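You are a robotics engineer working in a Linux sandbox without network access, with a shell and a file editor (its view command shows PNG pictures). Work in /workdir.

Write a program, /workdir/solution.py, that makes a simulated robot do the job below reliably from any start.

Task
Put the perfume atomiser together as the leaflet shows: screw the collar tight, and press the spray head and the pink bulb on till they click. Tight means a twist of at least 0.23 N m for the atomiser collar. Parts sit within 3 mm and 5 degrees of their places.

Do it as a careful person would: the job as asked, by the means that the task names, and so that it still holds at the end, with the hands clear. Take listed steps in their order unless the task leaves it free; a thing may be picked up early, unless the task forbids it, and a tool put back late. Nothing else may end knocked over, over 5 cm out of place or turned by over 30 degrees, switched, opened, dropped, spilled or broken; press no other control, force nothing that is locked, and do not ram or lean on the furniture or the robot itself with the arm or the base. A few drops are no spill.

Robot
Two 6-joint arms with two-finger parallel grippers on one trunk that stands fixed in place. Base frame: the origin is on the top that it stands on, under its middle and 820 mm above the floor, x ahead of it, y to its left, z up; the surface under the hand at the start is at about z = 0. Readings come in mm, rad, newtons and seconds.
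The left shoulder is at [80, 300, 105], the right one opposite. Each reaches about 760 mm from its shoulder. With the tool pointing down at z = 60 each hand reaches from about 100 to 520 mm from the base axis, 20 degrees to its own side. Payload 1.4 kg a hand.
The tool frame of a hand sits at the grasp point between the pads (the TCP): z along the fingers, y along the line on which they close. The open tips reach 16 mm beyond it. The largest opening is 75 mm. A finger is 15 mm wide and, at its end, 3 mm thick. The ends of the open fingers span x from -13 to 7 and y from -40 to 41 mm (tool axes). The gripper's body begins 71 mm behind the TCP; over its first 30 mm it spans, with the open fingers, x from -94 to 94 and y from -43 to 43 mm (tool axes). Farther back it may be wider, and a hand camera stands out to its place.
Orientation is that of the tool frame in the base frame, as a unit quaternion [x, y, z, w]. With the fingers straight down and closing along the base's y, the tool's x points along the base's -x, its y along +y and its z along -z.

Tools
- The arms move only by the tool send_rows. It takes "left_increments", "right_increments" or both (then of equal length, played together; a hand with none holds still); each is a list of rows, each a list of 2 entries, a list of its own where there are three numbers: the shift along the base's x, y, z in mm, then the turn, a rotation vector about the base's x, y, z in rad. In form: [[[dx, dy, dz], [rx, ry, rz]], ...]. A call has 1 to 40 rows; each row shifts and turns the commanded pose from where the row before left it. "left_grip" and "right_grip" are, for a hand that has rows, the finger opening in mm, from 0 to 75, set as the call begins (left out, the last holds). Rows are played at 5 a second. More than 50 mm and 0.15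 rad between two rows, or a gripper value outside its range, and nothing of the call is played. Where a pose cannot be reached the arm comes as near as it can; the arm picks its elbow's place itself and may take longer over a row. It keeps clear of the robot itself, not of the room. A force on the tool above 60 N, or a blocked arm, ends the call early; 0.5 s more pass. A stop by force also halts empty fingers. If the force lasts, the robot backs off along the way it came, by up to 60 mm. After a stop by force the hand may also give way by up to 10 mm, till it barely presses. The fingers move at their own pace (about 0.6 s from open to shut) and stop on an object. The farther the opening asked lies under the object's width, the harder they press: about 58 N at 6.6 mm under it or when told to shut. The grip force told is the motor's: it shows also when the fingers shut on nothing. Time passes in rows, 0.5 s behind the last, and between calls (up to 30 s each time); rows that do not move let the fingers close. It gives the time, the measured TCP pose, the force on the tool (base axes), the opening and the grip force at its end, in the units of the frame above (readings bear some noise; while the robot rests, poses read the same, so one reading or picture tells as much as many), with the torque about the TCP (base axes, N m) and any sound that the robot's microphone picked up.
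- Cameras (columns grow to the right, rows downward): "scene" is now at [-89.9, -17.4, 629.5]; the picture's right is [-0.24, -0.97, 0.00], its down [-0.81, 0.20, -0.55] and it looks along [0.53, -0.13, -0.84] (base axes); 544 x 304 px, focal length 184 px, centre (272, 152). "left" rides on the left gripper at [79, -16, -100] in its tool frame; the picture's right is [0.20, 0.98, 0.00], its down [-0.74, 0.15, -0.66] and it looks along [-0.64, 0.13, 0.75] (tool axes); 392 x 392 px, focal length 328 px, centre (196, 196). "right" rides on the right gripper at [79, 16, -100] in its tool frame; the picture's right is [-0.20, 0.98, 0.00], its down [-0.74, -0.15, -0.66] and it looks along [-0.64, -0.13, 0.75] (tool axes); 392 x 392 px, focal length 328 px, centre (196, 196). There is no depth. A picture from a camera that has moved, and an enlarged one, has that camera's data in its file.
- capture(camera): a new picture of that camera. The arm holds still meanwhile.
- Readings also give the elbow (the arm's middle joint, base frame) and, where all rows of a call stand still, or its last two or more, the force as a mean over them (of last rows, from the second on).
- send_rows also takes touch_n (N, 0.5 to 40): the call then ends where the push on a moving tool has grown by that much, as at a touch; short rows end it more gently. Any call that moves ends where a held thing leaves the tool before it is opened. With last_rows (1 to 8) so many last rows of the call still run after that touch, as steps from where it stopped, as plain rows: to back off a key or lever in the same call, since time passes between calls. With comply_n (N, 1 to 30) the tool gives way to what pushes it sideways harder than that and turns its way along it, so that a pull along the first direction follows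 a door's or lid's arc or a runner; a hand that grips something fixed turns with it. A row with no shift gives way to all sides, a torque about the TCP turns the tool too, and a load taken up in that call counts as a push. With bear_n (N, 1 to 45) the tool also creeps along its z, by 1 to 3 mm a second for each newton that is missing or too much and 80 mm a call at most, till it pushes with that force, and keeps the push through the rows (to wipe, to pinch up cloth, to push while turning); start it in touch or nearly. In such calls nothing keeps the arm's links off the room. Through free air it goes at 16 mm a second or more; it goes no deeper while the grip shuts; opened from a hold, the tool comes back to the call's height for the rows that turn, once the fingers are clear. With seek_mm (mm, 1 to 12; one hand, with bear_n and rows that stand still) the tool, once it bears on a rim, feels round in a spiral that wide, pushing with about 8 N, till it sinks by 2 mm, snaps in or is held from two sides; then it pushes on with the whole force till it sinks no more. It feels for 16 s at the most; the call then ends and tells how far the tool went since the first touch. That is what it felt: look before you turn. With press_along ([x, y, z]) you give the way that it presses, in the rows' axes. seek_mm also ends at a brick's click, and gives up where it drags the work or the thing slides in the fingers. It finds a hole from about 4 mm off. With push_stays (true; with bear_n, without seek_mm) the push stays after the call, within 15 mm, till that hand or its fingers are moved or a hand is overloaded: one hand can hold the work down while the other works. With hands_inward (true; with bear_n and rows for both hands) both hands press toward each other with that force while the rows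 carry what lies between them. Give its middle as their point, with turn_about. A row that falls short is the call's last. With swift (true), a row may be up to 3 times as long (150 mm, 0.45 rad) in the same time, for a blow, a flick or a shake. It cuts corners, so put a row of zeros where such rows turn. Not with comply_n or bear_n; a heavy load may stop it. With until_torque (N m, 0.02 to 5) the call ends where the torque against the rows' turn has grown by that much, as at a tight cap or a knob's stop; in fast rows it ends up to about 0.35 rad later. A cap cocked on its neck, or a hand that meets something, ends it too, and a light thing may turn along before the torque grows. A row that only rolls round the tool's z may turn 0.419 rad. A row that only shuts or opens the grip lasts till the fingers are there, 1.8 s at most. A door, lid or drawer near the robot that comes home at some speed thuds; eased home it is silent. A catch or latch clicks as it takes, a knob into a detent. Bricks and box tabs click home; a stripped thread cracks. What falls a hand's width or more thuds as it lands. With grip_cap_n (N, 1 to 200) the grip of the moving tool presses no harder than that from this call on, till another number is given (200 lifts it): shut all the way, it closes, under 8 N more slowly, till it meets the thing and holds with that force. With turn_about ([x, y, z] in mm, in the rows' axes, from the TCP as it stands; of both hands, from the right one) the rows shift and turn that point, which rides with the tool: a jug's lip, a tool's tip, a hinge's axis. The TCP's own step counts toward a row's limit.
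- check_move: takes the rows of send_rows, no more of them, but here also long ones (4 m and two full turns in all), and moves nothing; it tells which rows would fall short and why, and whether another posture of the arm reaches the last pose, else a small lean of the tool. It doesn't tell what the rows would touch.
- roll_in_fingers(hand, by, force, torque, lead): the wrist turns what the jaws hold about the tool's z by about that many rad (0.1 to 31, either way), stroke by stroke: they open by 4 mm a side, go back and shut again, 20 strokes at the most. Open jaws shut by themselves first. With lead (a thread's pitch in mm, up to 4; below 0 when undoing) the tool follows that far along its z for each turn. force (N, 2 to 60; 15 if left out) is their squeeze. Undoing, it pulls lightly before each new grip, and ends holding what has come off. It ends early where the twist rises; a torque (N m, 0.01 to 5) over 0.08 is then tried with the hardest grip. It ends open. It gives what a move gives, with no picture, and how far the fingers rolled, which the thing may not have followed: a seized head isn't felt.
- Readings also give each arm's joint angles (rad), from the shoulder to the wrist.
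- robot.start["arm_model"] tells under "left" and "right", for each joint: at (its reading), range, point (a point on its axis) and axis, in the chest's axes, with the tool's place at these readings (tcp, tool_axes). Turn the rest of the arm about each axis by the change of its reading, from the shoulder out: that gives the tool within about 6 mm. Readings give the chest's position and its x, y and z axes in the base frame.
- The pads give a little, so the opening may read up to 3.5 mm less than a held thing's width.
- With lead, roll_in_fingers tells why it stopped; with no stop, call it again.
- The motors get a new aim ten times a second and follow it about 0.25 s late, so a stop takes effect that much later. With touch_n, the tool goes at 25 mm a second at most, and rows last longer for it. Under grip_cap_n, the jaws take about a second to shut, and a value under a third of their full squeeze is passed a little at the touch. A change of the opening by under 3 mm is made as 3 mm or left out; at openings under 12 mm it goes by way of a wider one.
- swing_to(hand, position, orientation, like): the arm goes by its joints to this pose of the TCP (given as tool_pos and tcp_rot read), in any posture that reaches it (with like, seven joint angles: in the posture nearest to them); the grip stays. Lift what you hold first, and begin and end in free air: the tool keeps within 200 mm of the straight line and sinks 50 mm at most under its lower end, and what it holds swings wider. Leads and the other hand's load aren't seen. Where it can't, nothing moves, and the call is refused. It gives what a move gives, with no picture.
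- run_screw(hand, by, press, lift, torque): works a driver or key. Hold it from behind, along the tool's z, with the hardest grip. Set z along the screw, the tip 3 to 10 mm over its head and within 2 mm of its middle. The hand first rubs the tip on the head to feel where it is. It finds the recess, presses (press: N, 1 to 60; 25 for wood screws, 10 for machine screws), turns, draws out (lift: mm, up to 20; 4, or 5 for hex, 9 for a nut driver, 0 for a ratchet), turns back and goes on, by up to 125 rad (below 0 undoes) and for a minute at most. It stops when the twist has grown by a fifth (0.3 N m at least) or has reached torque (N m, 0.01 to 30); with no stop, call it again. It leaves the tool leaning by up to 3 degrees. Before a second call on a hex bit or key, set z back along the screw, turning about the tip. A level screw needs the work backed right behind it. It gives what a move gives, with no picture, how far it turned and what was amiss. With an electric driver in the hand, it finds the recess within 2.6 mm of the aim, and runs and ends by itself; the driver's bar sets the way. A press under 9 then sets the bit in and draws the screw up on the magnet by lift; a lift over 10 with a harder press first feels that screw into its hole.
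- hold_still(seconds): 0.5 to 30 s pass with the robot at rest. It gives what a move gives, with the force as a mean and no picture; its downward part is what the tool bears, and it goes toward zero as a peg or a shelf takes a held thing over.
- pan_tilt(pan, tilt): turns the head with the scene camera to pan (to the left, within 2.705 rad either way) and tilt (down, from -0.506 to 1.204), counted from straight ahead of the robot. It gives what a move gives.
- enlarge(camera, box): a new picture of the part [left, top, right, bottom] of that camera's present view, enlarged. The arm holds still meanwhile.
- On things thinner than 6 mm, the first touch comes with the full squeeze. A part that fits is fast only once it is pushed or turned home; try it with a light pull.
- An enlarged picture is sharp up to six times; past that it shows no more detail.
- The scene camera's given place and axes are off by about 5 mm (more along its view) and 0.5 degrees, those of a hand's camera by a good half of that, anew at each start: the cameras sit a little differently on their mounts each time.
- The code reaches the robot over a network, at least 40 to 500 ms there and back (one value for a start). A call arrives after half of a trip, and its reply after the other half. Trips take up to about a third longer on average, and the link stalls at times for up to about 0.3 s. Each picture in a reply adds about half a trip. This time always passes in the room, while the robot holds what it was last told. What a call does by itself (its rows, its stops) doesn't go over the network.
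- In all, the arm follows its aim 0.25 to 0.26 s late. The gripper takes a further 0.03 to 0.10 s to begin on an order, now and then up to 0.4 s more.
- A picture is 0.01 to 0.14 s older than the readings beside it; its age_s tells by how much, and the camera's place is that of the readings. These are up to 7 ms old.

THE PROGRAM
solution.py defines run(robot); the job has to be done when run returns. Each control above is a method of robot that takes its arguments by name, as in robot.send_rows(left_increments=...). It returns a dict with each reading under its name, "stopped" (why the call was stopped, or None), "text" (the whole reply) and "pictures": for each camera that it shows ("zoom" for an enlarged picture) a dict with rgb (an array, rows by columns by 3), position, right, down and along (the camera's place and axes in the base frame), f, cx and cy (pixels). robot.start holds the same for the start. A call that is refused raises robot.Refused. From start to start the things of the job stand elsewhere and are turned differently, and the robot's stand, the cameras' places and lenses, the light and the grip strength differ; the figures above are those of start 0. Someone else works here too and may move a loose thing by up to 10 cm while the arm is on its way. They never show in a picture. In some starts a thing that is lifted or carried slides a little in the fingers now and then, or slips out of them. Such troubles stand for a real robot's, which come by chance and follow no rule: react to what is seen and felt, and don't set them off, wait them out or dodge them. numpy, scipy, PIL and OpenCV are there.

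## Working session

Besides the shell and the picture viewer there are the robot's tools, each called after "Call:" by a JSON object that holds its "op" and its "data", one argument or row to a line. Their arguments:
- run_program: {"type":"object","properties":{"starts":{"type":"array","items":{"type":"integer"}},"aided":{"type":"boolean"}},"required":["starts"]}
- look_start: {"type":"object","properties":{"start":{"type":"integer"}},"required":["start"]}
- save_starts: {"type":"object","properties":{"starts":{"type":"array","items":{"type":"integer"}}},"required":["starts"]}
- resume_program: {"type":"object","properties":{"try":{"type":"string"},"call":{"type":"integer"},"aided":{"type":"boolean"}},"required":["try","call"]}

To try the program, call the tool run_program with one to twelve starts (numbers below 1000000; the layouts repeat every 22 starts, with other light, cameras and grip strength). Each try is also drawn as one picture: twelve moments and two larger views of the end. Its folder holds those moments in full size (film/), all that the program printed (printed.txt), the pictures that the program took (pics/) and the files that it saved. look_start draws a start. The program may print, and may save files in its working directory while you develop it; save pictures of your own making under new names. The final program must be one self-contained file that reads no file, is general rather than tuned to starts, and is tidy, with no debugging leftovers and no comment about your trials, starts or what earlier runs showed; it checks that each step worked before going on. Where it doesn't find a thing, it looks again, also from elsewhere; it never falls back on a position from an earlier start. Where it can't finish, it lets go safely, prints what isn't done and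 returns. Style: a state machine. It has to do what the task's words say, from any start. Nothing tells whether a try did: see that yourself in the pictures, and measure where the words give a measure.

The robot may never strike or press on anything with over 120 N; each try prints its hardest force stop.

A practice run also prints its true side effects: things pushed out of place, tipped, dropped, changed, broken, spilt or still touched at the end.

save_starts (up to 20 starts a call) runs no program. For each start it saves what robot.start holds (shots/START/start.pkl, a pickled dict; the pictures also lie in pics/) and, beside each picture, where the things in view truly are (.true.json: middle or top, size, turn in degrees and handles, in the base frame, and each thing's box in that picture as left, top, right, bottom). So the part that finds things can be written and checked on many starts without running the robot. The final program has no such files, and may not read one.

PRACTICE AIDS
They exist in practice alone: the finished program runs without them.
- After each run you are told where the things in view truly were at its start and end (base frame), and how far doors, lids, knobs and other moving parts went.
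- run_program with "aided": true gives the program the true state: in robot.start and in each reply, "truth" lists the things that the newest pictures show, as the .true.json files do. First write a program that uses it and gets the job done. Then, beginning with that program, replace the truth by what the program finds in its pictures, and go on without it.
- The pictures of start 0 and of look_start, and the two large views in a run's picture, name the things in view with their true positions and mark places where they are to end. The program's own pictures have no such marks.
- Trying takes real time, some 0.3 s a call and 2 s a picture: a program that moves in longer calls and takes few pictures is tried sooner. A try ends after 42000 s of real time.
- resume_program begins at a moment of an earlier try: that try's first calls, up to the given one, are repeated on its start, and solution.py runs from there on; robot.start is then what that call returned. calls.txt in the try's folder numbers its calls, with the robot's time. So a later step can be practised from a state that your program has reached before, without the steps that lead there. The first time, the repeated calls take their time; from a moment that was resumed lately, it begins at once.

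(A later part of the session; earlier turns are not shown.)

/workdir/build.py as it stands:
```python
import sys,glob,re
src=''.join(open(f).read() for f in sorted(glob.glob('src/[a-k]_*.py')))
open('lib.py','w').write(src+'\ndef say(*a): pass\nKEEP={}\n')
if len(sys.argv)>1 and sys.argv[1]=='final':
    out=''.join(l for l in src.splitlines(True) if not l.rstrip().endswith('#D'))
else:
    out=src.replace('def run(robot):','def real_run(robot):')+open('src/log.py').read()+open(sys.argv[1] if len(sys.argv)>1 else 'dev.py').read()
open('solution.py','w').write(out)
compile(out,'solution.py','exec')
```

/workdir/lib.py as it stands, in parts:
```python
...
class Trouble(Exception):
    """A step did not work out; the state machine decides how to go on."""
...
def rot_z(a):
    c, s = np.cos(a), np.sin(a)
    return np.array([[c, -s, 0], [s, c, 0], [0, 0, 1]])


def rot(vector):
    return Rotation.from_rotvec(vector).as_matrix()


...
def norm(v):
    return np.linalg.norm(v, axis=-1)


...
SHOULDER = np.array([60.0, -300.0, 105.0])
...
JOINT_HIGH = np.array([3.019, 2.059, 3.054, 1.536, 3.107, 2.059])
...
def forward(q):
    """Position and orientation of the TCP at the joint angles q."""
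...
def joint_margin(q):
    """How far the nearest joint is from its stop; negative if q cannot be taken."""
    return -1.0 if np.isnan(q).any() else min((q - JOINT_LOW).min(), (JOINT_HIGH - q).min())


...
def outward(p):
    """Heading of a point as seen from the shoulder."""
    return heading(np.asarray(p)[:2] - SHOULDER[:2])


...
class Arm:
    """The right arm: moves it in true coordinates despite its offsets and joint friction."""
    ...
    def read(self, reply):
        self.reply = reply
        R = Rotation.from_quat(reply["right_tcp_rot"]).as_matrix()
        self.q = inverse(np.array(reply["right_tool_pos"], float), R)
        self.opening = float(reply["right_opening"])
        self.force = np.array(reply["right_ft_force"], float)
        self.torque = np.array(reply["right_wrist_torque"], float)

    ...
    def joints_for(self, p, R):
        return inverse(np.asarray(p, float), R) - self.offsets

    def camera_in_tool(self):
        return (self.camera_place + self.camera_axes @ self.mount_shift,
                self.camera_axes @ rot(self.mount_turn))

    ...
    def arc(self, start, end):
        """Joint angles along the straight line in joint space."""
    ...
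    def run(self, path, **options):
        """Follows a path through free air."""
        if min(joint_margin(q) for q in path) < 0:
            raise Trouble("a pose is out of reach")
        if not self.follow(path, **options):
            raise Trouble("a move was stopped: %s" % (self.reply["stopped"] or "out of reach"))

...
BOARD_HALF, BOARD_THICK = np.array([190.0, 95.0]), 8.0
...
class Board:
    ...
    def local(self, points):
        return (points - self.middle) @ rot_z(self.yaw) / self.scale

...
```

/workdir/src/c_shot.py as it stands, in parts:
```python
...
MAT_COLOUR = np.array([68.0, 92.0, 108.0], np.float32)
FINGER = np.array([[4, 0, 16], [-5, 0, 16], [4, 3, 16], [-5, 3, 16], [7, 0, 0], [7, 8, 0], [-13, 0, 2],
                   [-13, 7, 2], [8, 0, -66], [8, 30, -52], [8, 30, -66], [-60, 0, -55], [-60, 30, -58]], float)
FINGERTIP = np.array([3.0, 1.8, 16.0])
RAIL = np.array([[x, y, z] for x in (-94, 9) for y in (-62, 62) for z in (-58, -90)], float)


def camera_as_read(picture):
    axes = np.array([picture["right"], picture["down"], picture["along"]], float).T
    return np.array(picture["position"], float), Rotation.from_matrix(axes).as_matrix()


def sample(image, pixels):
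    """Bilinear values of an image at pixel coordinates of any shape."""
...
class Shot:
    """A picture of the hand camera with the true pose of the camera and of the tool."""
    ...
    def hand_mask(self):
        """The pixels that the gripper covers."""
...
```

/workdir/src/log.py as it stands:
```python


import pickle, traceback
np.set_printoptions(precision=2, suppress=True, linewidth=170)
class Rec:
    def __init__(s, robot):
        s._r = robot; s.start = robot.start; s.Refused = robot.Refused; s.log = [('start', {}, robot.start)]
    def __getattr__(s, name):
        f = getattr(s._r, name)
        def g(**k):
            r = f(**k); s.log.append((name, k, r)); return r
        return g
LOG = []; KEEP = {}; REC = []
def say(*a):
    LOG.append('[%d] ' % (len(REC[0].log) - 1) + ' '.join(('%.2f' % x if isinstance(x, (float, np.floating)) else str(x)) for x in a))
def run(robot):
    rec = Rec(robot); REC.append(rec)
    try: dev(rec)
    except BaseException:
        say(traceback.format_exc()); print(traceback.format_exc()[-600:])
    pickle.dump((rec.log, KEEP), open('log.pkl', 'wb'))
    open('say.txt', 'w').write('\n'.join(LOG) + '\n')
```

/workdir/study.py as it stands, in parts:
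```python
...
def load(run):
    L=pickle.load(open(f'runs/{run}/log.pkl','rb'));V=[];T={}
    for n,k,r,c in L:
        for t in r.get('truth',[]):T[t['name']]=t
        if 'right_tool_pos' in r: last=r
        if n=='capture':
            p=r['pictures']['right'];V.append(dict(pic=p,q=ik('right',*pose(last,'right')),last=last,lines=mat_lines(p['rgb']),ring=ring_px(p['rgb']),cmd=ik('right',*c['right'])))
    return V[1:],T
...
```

View /workdir/v/a.png

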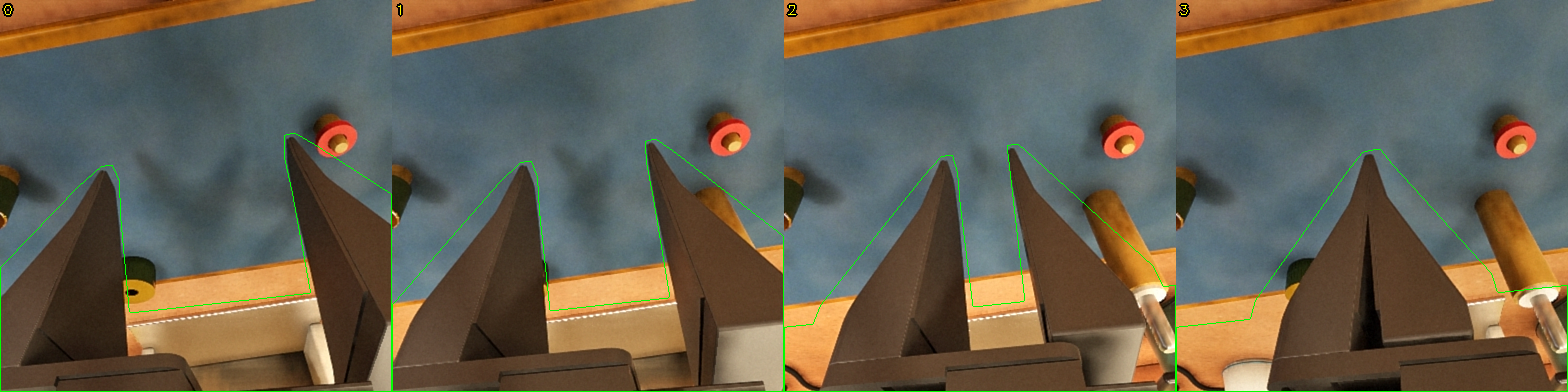

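```bash
cd /workdir; python3 - <<'E'
s=open('src/c_shot.py').read()
a=s.index('FINGER = ');b=s.index('def camera_as_read')
s=s[:a]+'''FINGER = np.array([[4, 0, 16], [-5, 0, 16], [4, 3, 16], [-5, 3, 16],
                   [6, 0, 0], [6, 5.5, 0], [-13, 0, 0], [-13, 5.5, 0],
                   [8, 0, -68], [8, 19, -48], [8, 21, -68], [-58, 0, -56], [-58, 21, -56]], float)
FINGERTIP = np.array([3.0, 1.8, 16.0])
RAIL = np.array([[x, y, z] for x in (-94, 9) for y in (-58, 58) for z in (-66, -90)], float)


'''+s[b:]
open('src/c_shot.py','w').write(s)
E
cat > src/g_room.py <<'E'


# ------------------------------------------------------------ room and paths

def strew(corners, spacing=7.0):
    """Points along all connections between the given corners."""
    runs = [a + (b - a) * np.linspace(0, 1, int(norm(b - a) / spacing) + 2)[:, None]
            for i, a in enumerate(corners) for b in corners[:i]]
    return np.unique(np.round(np.vstack(runs) / 3), axis=0) * 3


FINGER_POINTS = np.vstack([FINGER, strew(FINGER[:8]), strew(FINGER[[4, 5, 6, 7, 9, 10, 11, 12]], 12)])
BODY_POINTS = np.vstack([
    strew(RAIL[RAIL[:, 2] > -70], 14), RAIL,
    strew(np.array([[x, y, z] for x in (60, 98) for y in (-3, 35) for z in (-80, -118)], float), 14)])


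def hand_points(p, R, opening):
    finger = FINGER_POINTS + [0, opening / 2, 0]
    return p + np.vstack([finger, finger * [1, -1, 1], BODY_POINTS]) @ R.T


class Room:
    """What the hand has to keep clear of: upright posts on the board, and the clutter round it."""

    CLUTTER_TOP = 120.0
    FIXED = [(SHOULDER[:2], 92.0, 260.0), (np.zeros(2), 80.0, 700.0)]

    def __init__(self):
        self.board = None
        self.posts = {}

    def gaps(self, points, without=()):
        """Distance of each point to the nearest obstacle."""
        x, y, z = points.T
        if "flacon" not in self.posts:
            gap = z - self.CLUTTER_TOP
        else:
            u, v, _ = self.board.local(points).T
            beyond = np.maximum(v - BOARD_HALF[1] - 32, np.abs(u) - BOARD_HALF[0] - 95) * self.board.scale
            gap = np.maximum(-beyond, z - self.CLUTTER_TOP)
        posts = [post for name, post in self.posts.items() if name not in without] + self.FIXED
        for middle, radius, top in posts:
            gap = np.minimum(gap, np.maximum(np.hypot(x - middle[0], y - middle[1]) - radius, z - top))
        return gap

    def clearance(self, p, R, opening, without=()):
        return self.gaps(hand_points(p, R, opening), without).min()


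def nearest_reachable(arm, p, R, margin=0.05):
    """Joint angles for a pose, with the fingers swung outward as far as the wrist's stop demands."""
    axis = rot_z(outward(p))[:, 1]
    for tilt in np.arange(0, 0.9, 0.03):
        q = arm.joints_for(p, rot(-axis * tilt) @ R)
        if not q[3] > JOINT_HIGH[3] - margin:
            break
    return q


def travel(arm, room, p, R, load=0.0, without=()):
    """Goes up, across and down to a pose, with what hangs `load` below the TCP passing over everything."""
    p0, R0 = arm.aimed_pose
    goal = arm.joints_for(p, R)
    if joint_margin(goal) < 0:
        raise Trouble("a pose is out of reach")
    hanging = np.array([[x, y, -load] for x, y in ((0, 0), (14, 0), (-14, 0), (0, 14), (0, -14))])

    def upright(a, b, frame):
        count = int(np.ceil(norm(b - a) / 22))
        return [nearest_reachable(arm, a + (b - a) * (i + 1) / count, frame) for i in range(count)]

    def is_free(q):
        at, frame = forward(q + arm.offsets)
        points = np.vstack([hand_points(at, frame, arm.opening), at + hanging])
        return joint_margin(q) > 0 and room.gaps(points, without).min() > 10

    for height in np.arange(min(p0[2], p[2]), 330, 12.0):
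        rise = upright(p0, np.r_[p0[:2], max(height, p0[2])], R0)
        sink = upright(p, np.r_[p[:2], max(height, p[2])], R)[::-1] + [goal]
        top = (rise or [arm.aim])[-1]
        if np.isnan(top).any() or np.isnan(sink[0]).any():
            break
        across = arm.arc(top, sink[0])
        if all(is_free(q) for q in across[len(across) > 1:-1] + across[:1]):
            path = [arm.aim]
            for q in rise + across + sink[1:]:
                path += arm.arc(path[-1], q)
            return arm.run(path[1:])
    raise Trouble("no free way for the hand")


def viewing_pose(arm, target, R, distance, row=0.0):
    """TCP position from which the camera sees a point at a distance, `row` rad below the picture's middle."""
    place, axes = arm.camera_in_tool()
    return target - R @ (place + distance * axes @ [0, np.sin(row), np.cos(row)])
E
python3 build.py; python3 - <<'E'
from lib import *
import pickle
np.set_printoptions(precision=2,suppress=True,linewidth=170)
class R: start=pickle.load(open('shots/1/start.pkl','rb'))
arm=Arm(R);pic=R.start['pictures']['right'];s=Shot(arm,pic);hm=s.hand_mask()
print(len(FINGER_POINTS),len(BODY_POINTS),hm.mean())
G=np.array([[x,y,0] for x in range(130,481,25) for y in range(-560,181,25)],float)
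rng=np.random.default_rng(1);C=[];room=Room()
while len(C)<4000:
    q=np.round(rng.uniform([-.9,-.7,.5,.3,.7,-1.9],[1.4,1.,2.4,1.45,2.45,1.9])/.05)*.05
    p,Rm=forward(q);c=p+Rm@arm.camera_place;A=Rm@arm.camera_axes
    if A[2,2]>-.8 or c[2]<300 or not 150<p[0]<400 or p[1]>60 or Rm[2,2]>-.6: continue
    if room.clearance(p,Rm,75)<45 or hand_points(p,Rm,75)[:,0].max()>440: continue
    l=(G-c)@A;px=l[:,:2]/l[:,2:]*328+196;ok=(px.min(1)>5)&(px.max(1)<387)&(l[:,2]>0)&(norm(l)<620)
    ok&=sample(hm,px)==0;C.append((q,ok,p,c,A[:,2]))
cov=np.zeros(len(G))
for k in range(6):
    b=max(C,key=lambda c:(c[1]*.3**cov).sum());cov+=b[1];print(b[0],b[2].round(),b[3].round(),b[4],(cov>0).mean().round(2),(cov>1).mean().round(2))
E
```

```text
153 141 0.33458715118700544
[ 0.4  -0.55  1.65  1.45  1.    1.8 ] [ 184. -111.  342.] [ 143. -120.  463.] [ 0.32  0.03 -0.95] 0.57 0.0
[-0.05 -0.65  1.7   1.4   1.3   1.85] [ 258. -225.  325.] [ 216. -180.  437.] [ 0.31 -0.38 -0.87] 0.83 0.22
[ 0.4  -0.45  1.65  1.35  1.05  1.65] [ 219. -101.  326.] [ 165. -105.  442.] [ 0.43 -0.01 -0.91] 0.88 0.51
[-0.4  -0.25  1.75  1.45  1.3   1.8 ] [ 321. -317.  221.] [ 348. -281.  341.] [-0.24 -0.3  -0.92] 0.96 0.73
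[-0.3  -0.2   1.55  1.45  1.5   1.85] [ 347. -332.  257.] [ 366. -271.  367.] [-0.18 -0.5  -0.85] 0.98 0.82
[ 0.35 -0.4   1.85  1.35  0.8   1.85] [216. -87. 287.] [ 217. -107.  413.] [-0.01  0.11 -0.99] 0.99 0.9
```

```bash
cd /workdir && cat build.py && ls -la src runs && cat src/a_kin.py src/b_arm.py
```

```text
import sys,glob,re
src=''.join(open(f).read() for f in sorted(glob.glob('src/[a-k]_*.py')))
open('lib.py','w').write(src+'\ndef say(*a): pass\nKEEP={}\n')
if len(sys.argv)>1 and sys.argv[1]=='final':
    out=''.join(l for l in src.splitlines(True) if not l.rstrip().endswith('#D'))
else:
    out=src.replace('def run(robot):','def real_run(robot):')+open('src/log.py').read()+open(sys.argv[1] if len(sys.argv)>1 else 'dev.py').read()
open('solution.py','w').write(out)
compile(out,'solution.py','exec')
runs:
total 52
drwxr-xr-x 13 agent agent 4096 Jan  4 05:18 .
drwxr-xr-x  8 agent agent 4096 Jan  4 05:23 ..
drwxr-xr-x  3 agent agent 4096 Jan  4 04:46 002_start1
drwxr-xr-x  4 agent agent 4096 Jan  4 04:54 004_start10
drwxr-xr-x  4 agent agent 4096 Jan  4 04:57 005_start10
drwxr-xr-x  4 agent agent 4096 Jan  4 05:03 006_start0
drwxr-xr-x  4 agent agent 4096 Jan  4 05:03 006_start1
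drwxr-xr-x  4 agent agent 4096 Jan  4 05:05 007_start1
drwxr-xr-x  4 agent agent 4096 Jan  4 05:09 008_start1
drwxr-xr-x  4 agent agent 4096 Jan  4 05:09 008_start14
drwxr-xr-x  4 agent agent 4096 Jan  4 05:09 008_start2
drwxr-xr-x  4 agent agent 4096 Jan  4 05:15 009_start1
drwxr-xr-x  4 agent agent 4096 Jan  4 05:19 010_start9

src:
total 44
drwxr-xr-x 2 agent agent 4096 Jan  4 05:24 .
drwxr-xr-x 8 agent agent 4096 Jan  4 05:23 ..
-rw-r--r-- 1 agent agent 4032 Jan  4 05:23 a_kin.py
-rw-r--r-- 1 agent agent 6717 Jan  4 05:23 b_arm.py
-rw-r--r-- 1 agent agent 3768 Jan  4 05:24 c_shot.py
-rw-r--r-- 1 agent agent 8534 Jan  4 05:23 d_board.py
-rw-r--r-- 1 agent agent 4016 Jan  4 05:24 g_room.py
-rw-r--r-- 1 agent agent  858 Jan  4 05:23 log.py
"""Puts the bulb atomiser together with the right arm and its hand camera.

Lengths are in mm, angles in rad. The sizes of the kit are those of the nominal
kit; its real scale, like every position, is measured anew in each run.
"""
import cv2
import numpy as np
from scipy.optimize import least_squares
from scipy.spatial.transform import Rotation

UP = np.array([0.0, 0.0, 1.0])


class Trouble(Exception):
    """A step did not work out; the state machine decides how to go on."""


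# ---------------------------------------------------------------- geometry

def rot_x(a):
    c, s = np.cos(a), np.sin(a)
    return np.array([[1, 0, 0], [0, c, -s], [0, s, c]])


def rot_y(a):
    c, s = np.cos(a), np.sin(a)
    return np.array([[c, 0, s], [0, 1, 0], [-s, 0, c]])


def rot_z(a):
    c, s = np.cos(a), np.sin(a)
    return np.array([[c, -s, 0], [s, c, 0], [0, 0, 1]])


def rot(vector):
    return Rotation.from_rotvec(vector).as_matrix()


def rot_vector(matrix):
    return Rotation.from_matrix(matrix).as_rotvec()


def norm(v):
    return np.linalg.norm(v, axis=-1)


def unit(v):
    return v / (norm(v)[..., None] + 1e-12)


def wrap(angle):
    return (angle + np.pi) % (2 * np.pi) - np.pi


def heading(v):
    return np.arctan2(v[1], v[0])


def angle_between(a, b):
    return np.arctan2(norm(np.cross(a, b)), np.dot(a, b))


def turn_onto(a, b):
    """The shortest rotation that takes direction a to direction b."""
    return rot(unit(np.cross(a, b)) * angle_between(a, b))


# -------------------------------------------------------------- kinematics

SHOULDER = np.array([60.0, -300.0, 105.0])
JOINT_SIGN = np.array([1, 1, 1, 1, -1, -1.0])
JOINT_HOME = np.array([0, 0, np.pi / 2, np.pi / 2, np.pi / 2, 0])
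JOINT_LOW = np.array([-2.583, -1.536, 0.035, -1.536, 0.035, -2.059])
JOINT_HIGH = np.array([3.019, 2.059, 3.054, 1.536, 3.107, 2.059])
UPPER_ARM, FOREARM, WRIST = 264.0, np.array([245.0, 0, 60.0]), 74.0
WRIST_TO_TCP = np.array([-44.0, 0, -166.3])
FINGERS_DOWN = np.diag([-1.0, 1.0, -1.0])


def forward(q):
    """Position and orientation of the TCP at the joint angles q."""
    a = JOINT_SIGN * (q - JOINT_HOME)
    pitch = a[1] + a[2] + a[3]
    in_plane = (np.array([20.0, 0, 0]) + rot_y(a[1])[:, 2] * UPPER_ARM
                + rot_y(a[1] + a[2]) @ FOREARM - rot_y(pitch)[:, 2] * WRIST)
    hand = rot_z(a[0]) @ rot_y(pitch) @ rot_x(a[4]) @ rot_z(a[5])
    return SHOULDER + rot_z(a[0]) @ in_plane + hand @ WRIST_TO_TCP, hand @ FINGERS_DOWN


def inverse(p, R):
    """Joint angles for a pose of the TCP; NaN where it lies out of reach."""
    hand = R @ FINGERS_DOWN
    wrist = p - hand @ WRIST_TO_TCP - SHOULDER
    swing = heading(wrist)
    M = rot_z(-swing) @ hand
    pitch = np.arctan2(M[0, 2], M[2, 2])
    r = np.hypot(wrist[0], wrist[1]) - 20 + WRIST * np.sin(pitch)
    z = wrist[2] + WRIST * np.cos(pitch)
    cosine = (UPPER_ARM ** 2 + r * r + z * z - FOREARM @ FOREARM) / (2 * UPPER_ARM * np.hypot(r, z))
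    if abs(cosine) > 1:
        return np.full(6, np.nan)
    lift = np.arctan2(r, z) - np.arccos(cosine)
    fore = (np.arctan2(FOREARM[2], FOREARM[0])
            - np.arctan2(z - UPPER_ARM * np.cos(lift), r - UPPER_ARM * np.sin(lift)))
    angles = [swing, lift, fore - lift, pitch - fore,
              np.arcsin(np.clip(-M[1, 2], -1, 1)), np.arctan2(M[1, 0], M[1, 1])]
    return JOINT_HOME + JOINT_SIGN * angles


def joint_margin(q):
    """How far the nearest joint is from its stop; negative if q cannot be taken."""
    return -1.0 if np.isnan(q).any() else min((q - JOINT_LOW).min(), (JOINT_HIGH - q).min())


def position_jacobian(q):
    return np.array([forward(q + 1e-4 * e)[0] - forward(q)[0] for e in np.eye(6)]).T / 1e-4


def outward(p):
    """Heading of a point as seen from the shoulder."""
    return heading(np.asarray(p)[:2] - SHOULDER[:2])


def tool_frame(yaw, tilt=0.0, lean=0.0):
    """Fingers down with the camera looking along yaw, the tips swung ahead by tilt and aside by lean."""
    return rot_z(yaw) @ rot_y(-tilt) @ rot_x(lean) @ FINGERS_DOWN


# --------------------------------------------------------------------- arm

class Arm:
    """The right arm: moves it in true coordinates despite its offsets and joint friction."""

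    DEAD_BAND = np.array([7.0, 15, 16, 12, 13, 13]) * 1e-3
    RUN_UP = np.array([1.0, 1.2, -1.2, 1, 1, 1]) * 0.014
    MARGIN = 0.012

    def __init__(self, robot):
        self.robot = robot
        self.offsets = np.zeros(6)
        self.mount_shift, self.mount_turn = np.zeros(3), np.zeros(3)
        self.sounds = []
        self.read(robot.start)
        self.rebase()
        picture = robot.start["pictures"]["right"]
        p, R = forward(self.q)
        place, axes = camera_as_read(picture)
        self.camera_place, self.camera_axes = R.T @ (place - p), R.T @ axes
        self.picture_size = picture["rgb"].shape[1]
        self.focal = picture["f"]

    def read(self, reply):
        self.reply = reply
        R = Rotation.from_quat(reply["right_tcp_rot"]).as_matrix()
        self.q = inverse(np.array(reply["right_tool_pos"], float), R)
        self.opening = float(reply["right_opening"])
        self.force = np.array(reply["right_ft_force"], float)
        self.torque = np.array(reply["right_wrist_torque"], float)

    def rebase(self):
        """Takes the measured pose as the commanded one, as the robot does after a stop."""
        self.command = self.q.copy()
        self.aim = self.q.copy()
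        self.side = np.zeros(6)
        self.bias = np.zeros(6)

    @property
    def pose(self):
        return forward(self.q + self.offsets)

    @property
    def aimed_pose(self):
        return forward(self.aim + self.offsets)

    def joints_for(self, p, R):
        return inverse(np.asarray(p, float), R) - self.offsets

    def camera_in_tool(self):
        return (self.camera_place + self.camera_axes @ self.mount_shift,
                self.camera_axes @ rot(self.mount_turn))

    def play(self, commands, **options):
        """Sends commanded joint angles as rows. Returns whether all of them were played."""
        poses = [forward(q) for q in [self.command] + list(commands)]
        rows = [[(p1 - p0).tolist(), rot_vector(R1 @ R0.T).tolist()]
                for (p0, R0), (p1, R1) in zip(poses, poses[1:])]
        reply = self.robot.send_rows(right_increments=rows, **options)
        self.read(reply)
        self.command = commands[-1].copy()
        if reply["stopped"] or "out of reach" in reply["text"]:
            self.rebase()
            return False
        return True

    def follow(self, path, rest=1, **options):
        """Moves through joint angles, each joint's command leading it by its dead band."""
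        commands, turned_at, command = [], self.aim.copy(), self.command.copy()
        for q in path:
            gone = q - turned_at
            moves = (gone * self.side > 0) | (np.abs(gone) > 0.004)
            self.side = np.where(moves, np.sign(gone), self.side)
            turned_at = np.where(moves, q, turned_at)
            command = np.where(moves, q + self.bias + self.side * self.DEAD_BAND, command)
            commands.append(np.clip(command, JOINT_LOW + 0.002, JOINT_HIGH - 0.002))
        commands += commands[-1:] * rest
        self.aim = turned_at
        return all(self.play(commands[i:i + 40], **options) for i in range(0, len(commands), 40))

    def line(self, p, R=None, step=25.0):
        """Joint angles along the straight line from the aimed pose to another."""
        p0, R0 = self.aimed_pose
        turn = np.zeros(3) if R is None else rot_vector(R @ R0.T)
        count = int(max(1, np.ceil(norm(p - p0) / step), np.ceil(norm(turn) / 0.085)))
        return [self.joints_for(p0 + (p - p0) * t, rot(turn * t) @ R0)
                for t in np.arange(1, count + 1) / count]

    def arc(self, start, end):
        """Joint angles along the straight line in joint space."""
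        count = 1
        while True:
            path = [start + (end - start) * t for t in np.arange(count + 1) / count]
            poses = [forward(q) for q in path]
            if all(norm(p1 - p0) < 30 and norm(rot_vector(R1 @ R0.T)) < 0.09
                   for (p0, R0), (p1, R1) in zip(poses, poses[1:])):
                return path[1:]
            count += 1 + count // 4

    def run(self, path, **options):
        """Follows a path through free air."""
        if min(joint_margin(q) for q in path) < 0:
            raise Trouble("a pose is out of reach")
        if not self.follow(path, **options):
            raise Trouble("a move was stopped: %s" % (self.reply["stopped"] or "out of reach"))

    def move(self, p, R=None, step=25.0, **options):
        self.run(self.line(np.asarray(p, float), R, step), **options)

    def shift(self, by, step=25.0, **options):
        self.move(self.aimed_pose[0] + by, None, step, **options)

    def settle(self, p, R=None, within=0.5, tries=8):
        """Comes to rest at a point by short run-ups from one side, until the miss is small."""
        q = self.joints_for(p, self.aimed_pose[1] if R is None else R)
        for _ in range(tries):
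            self.run([q - self.RUN_UP * k for k in (1.5, 1.5, 0.9, 0.4, 0)])
            self.bias = np.clip(self.bias + 0.7 * (q - self.q), -0.04, 0.04)
            miss = self.pose[0] - p
            if norm(miss[:2]) < within and abs(miss[2]) < 2 * within:
                break
        return norm(miss[:2])

    def grip(self, opening, force=200):
        self.play([self.command], right_grip=float(opening), grip_cap_n=force)
        return self.opening

    def shoot(self, centre=None, zoom=1.0):
        """A picture of the hand camera, enlarged about a pixel if asked."""
        if zoom <= 1:
            return Shot(self, self.robot.capture(camera="right")["pictures"]["right"])
        half = int(self.picture_size / zoom / 2)
        u, v = np.clip(np.round(centre), half, self.picture_size - half).astype(int).tolist()
        reply = self.robot.enlarge(camera="right", box=[u - half, v - half, u + half, v + half])
        return Shot(self, reply["pictures"]["zoom"])

    def pixel_of(self, points):
        """Where points of the room are expected in the hand camera's whole picture."""
        p, R = self.pose
        place, axes = self.camera_in_tool()
        local = ((points - p) @ R - place) @ axes
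        return local[..., :2] / np.maximum(local[..., 2:], 1.0) * self.focal + self.picture_size / 2

    def shoot_at(self, points, room=1.15):
        """A picture enlarged so that it just shows the given points."""
        pixels = self.pixel_of(np.asarray(points, float))
        low, high = pixels.min(0), pixels.max(0)
        return self.shoot((low + high) / 2, min(5.0, self.picture_size / (room * (high - low).max())))
```

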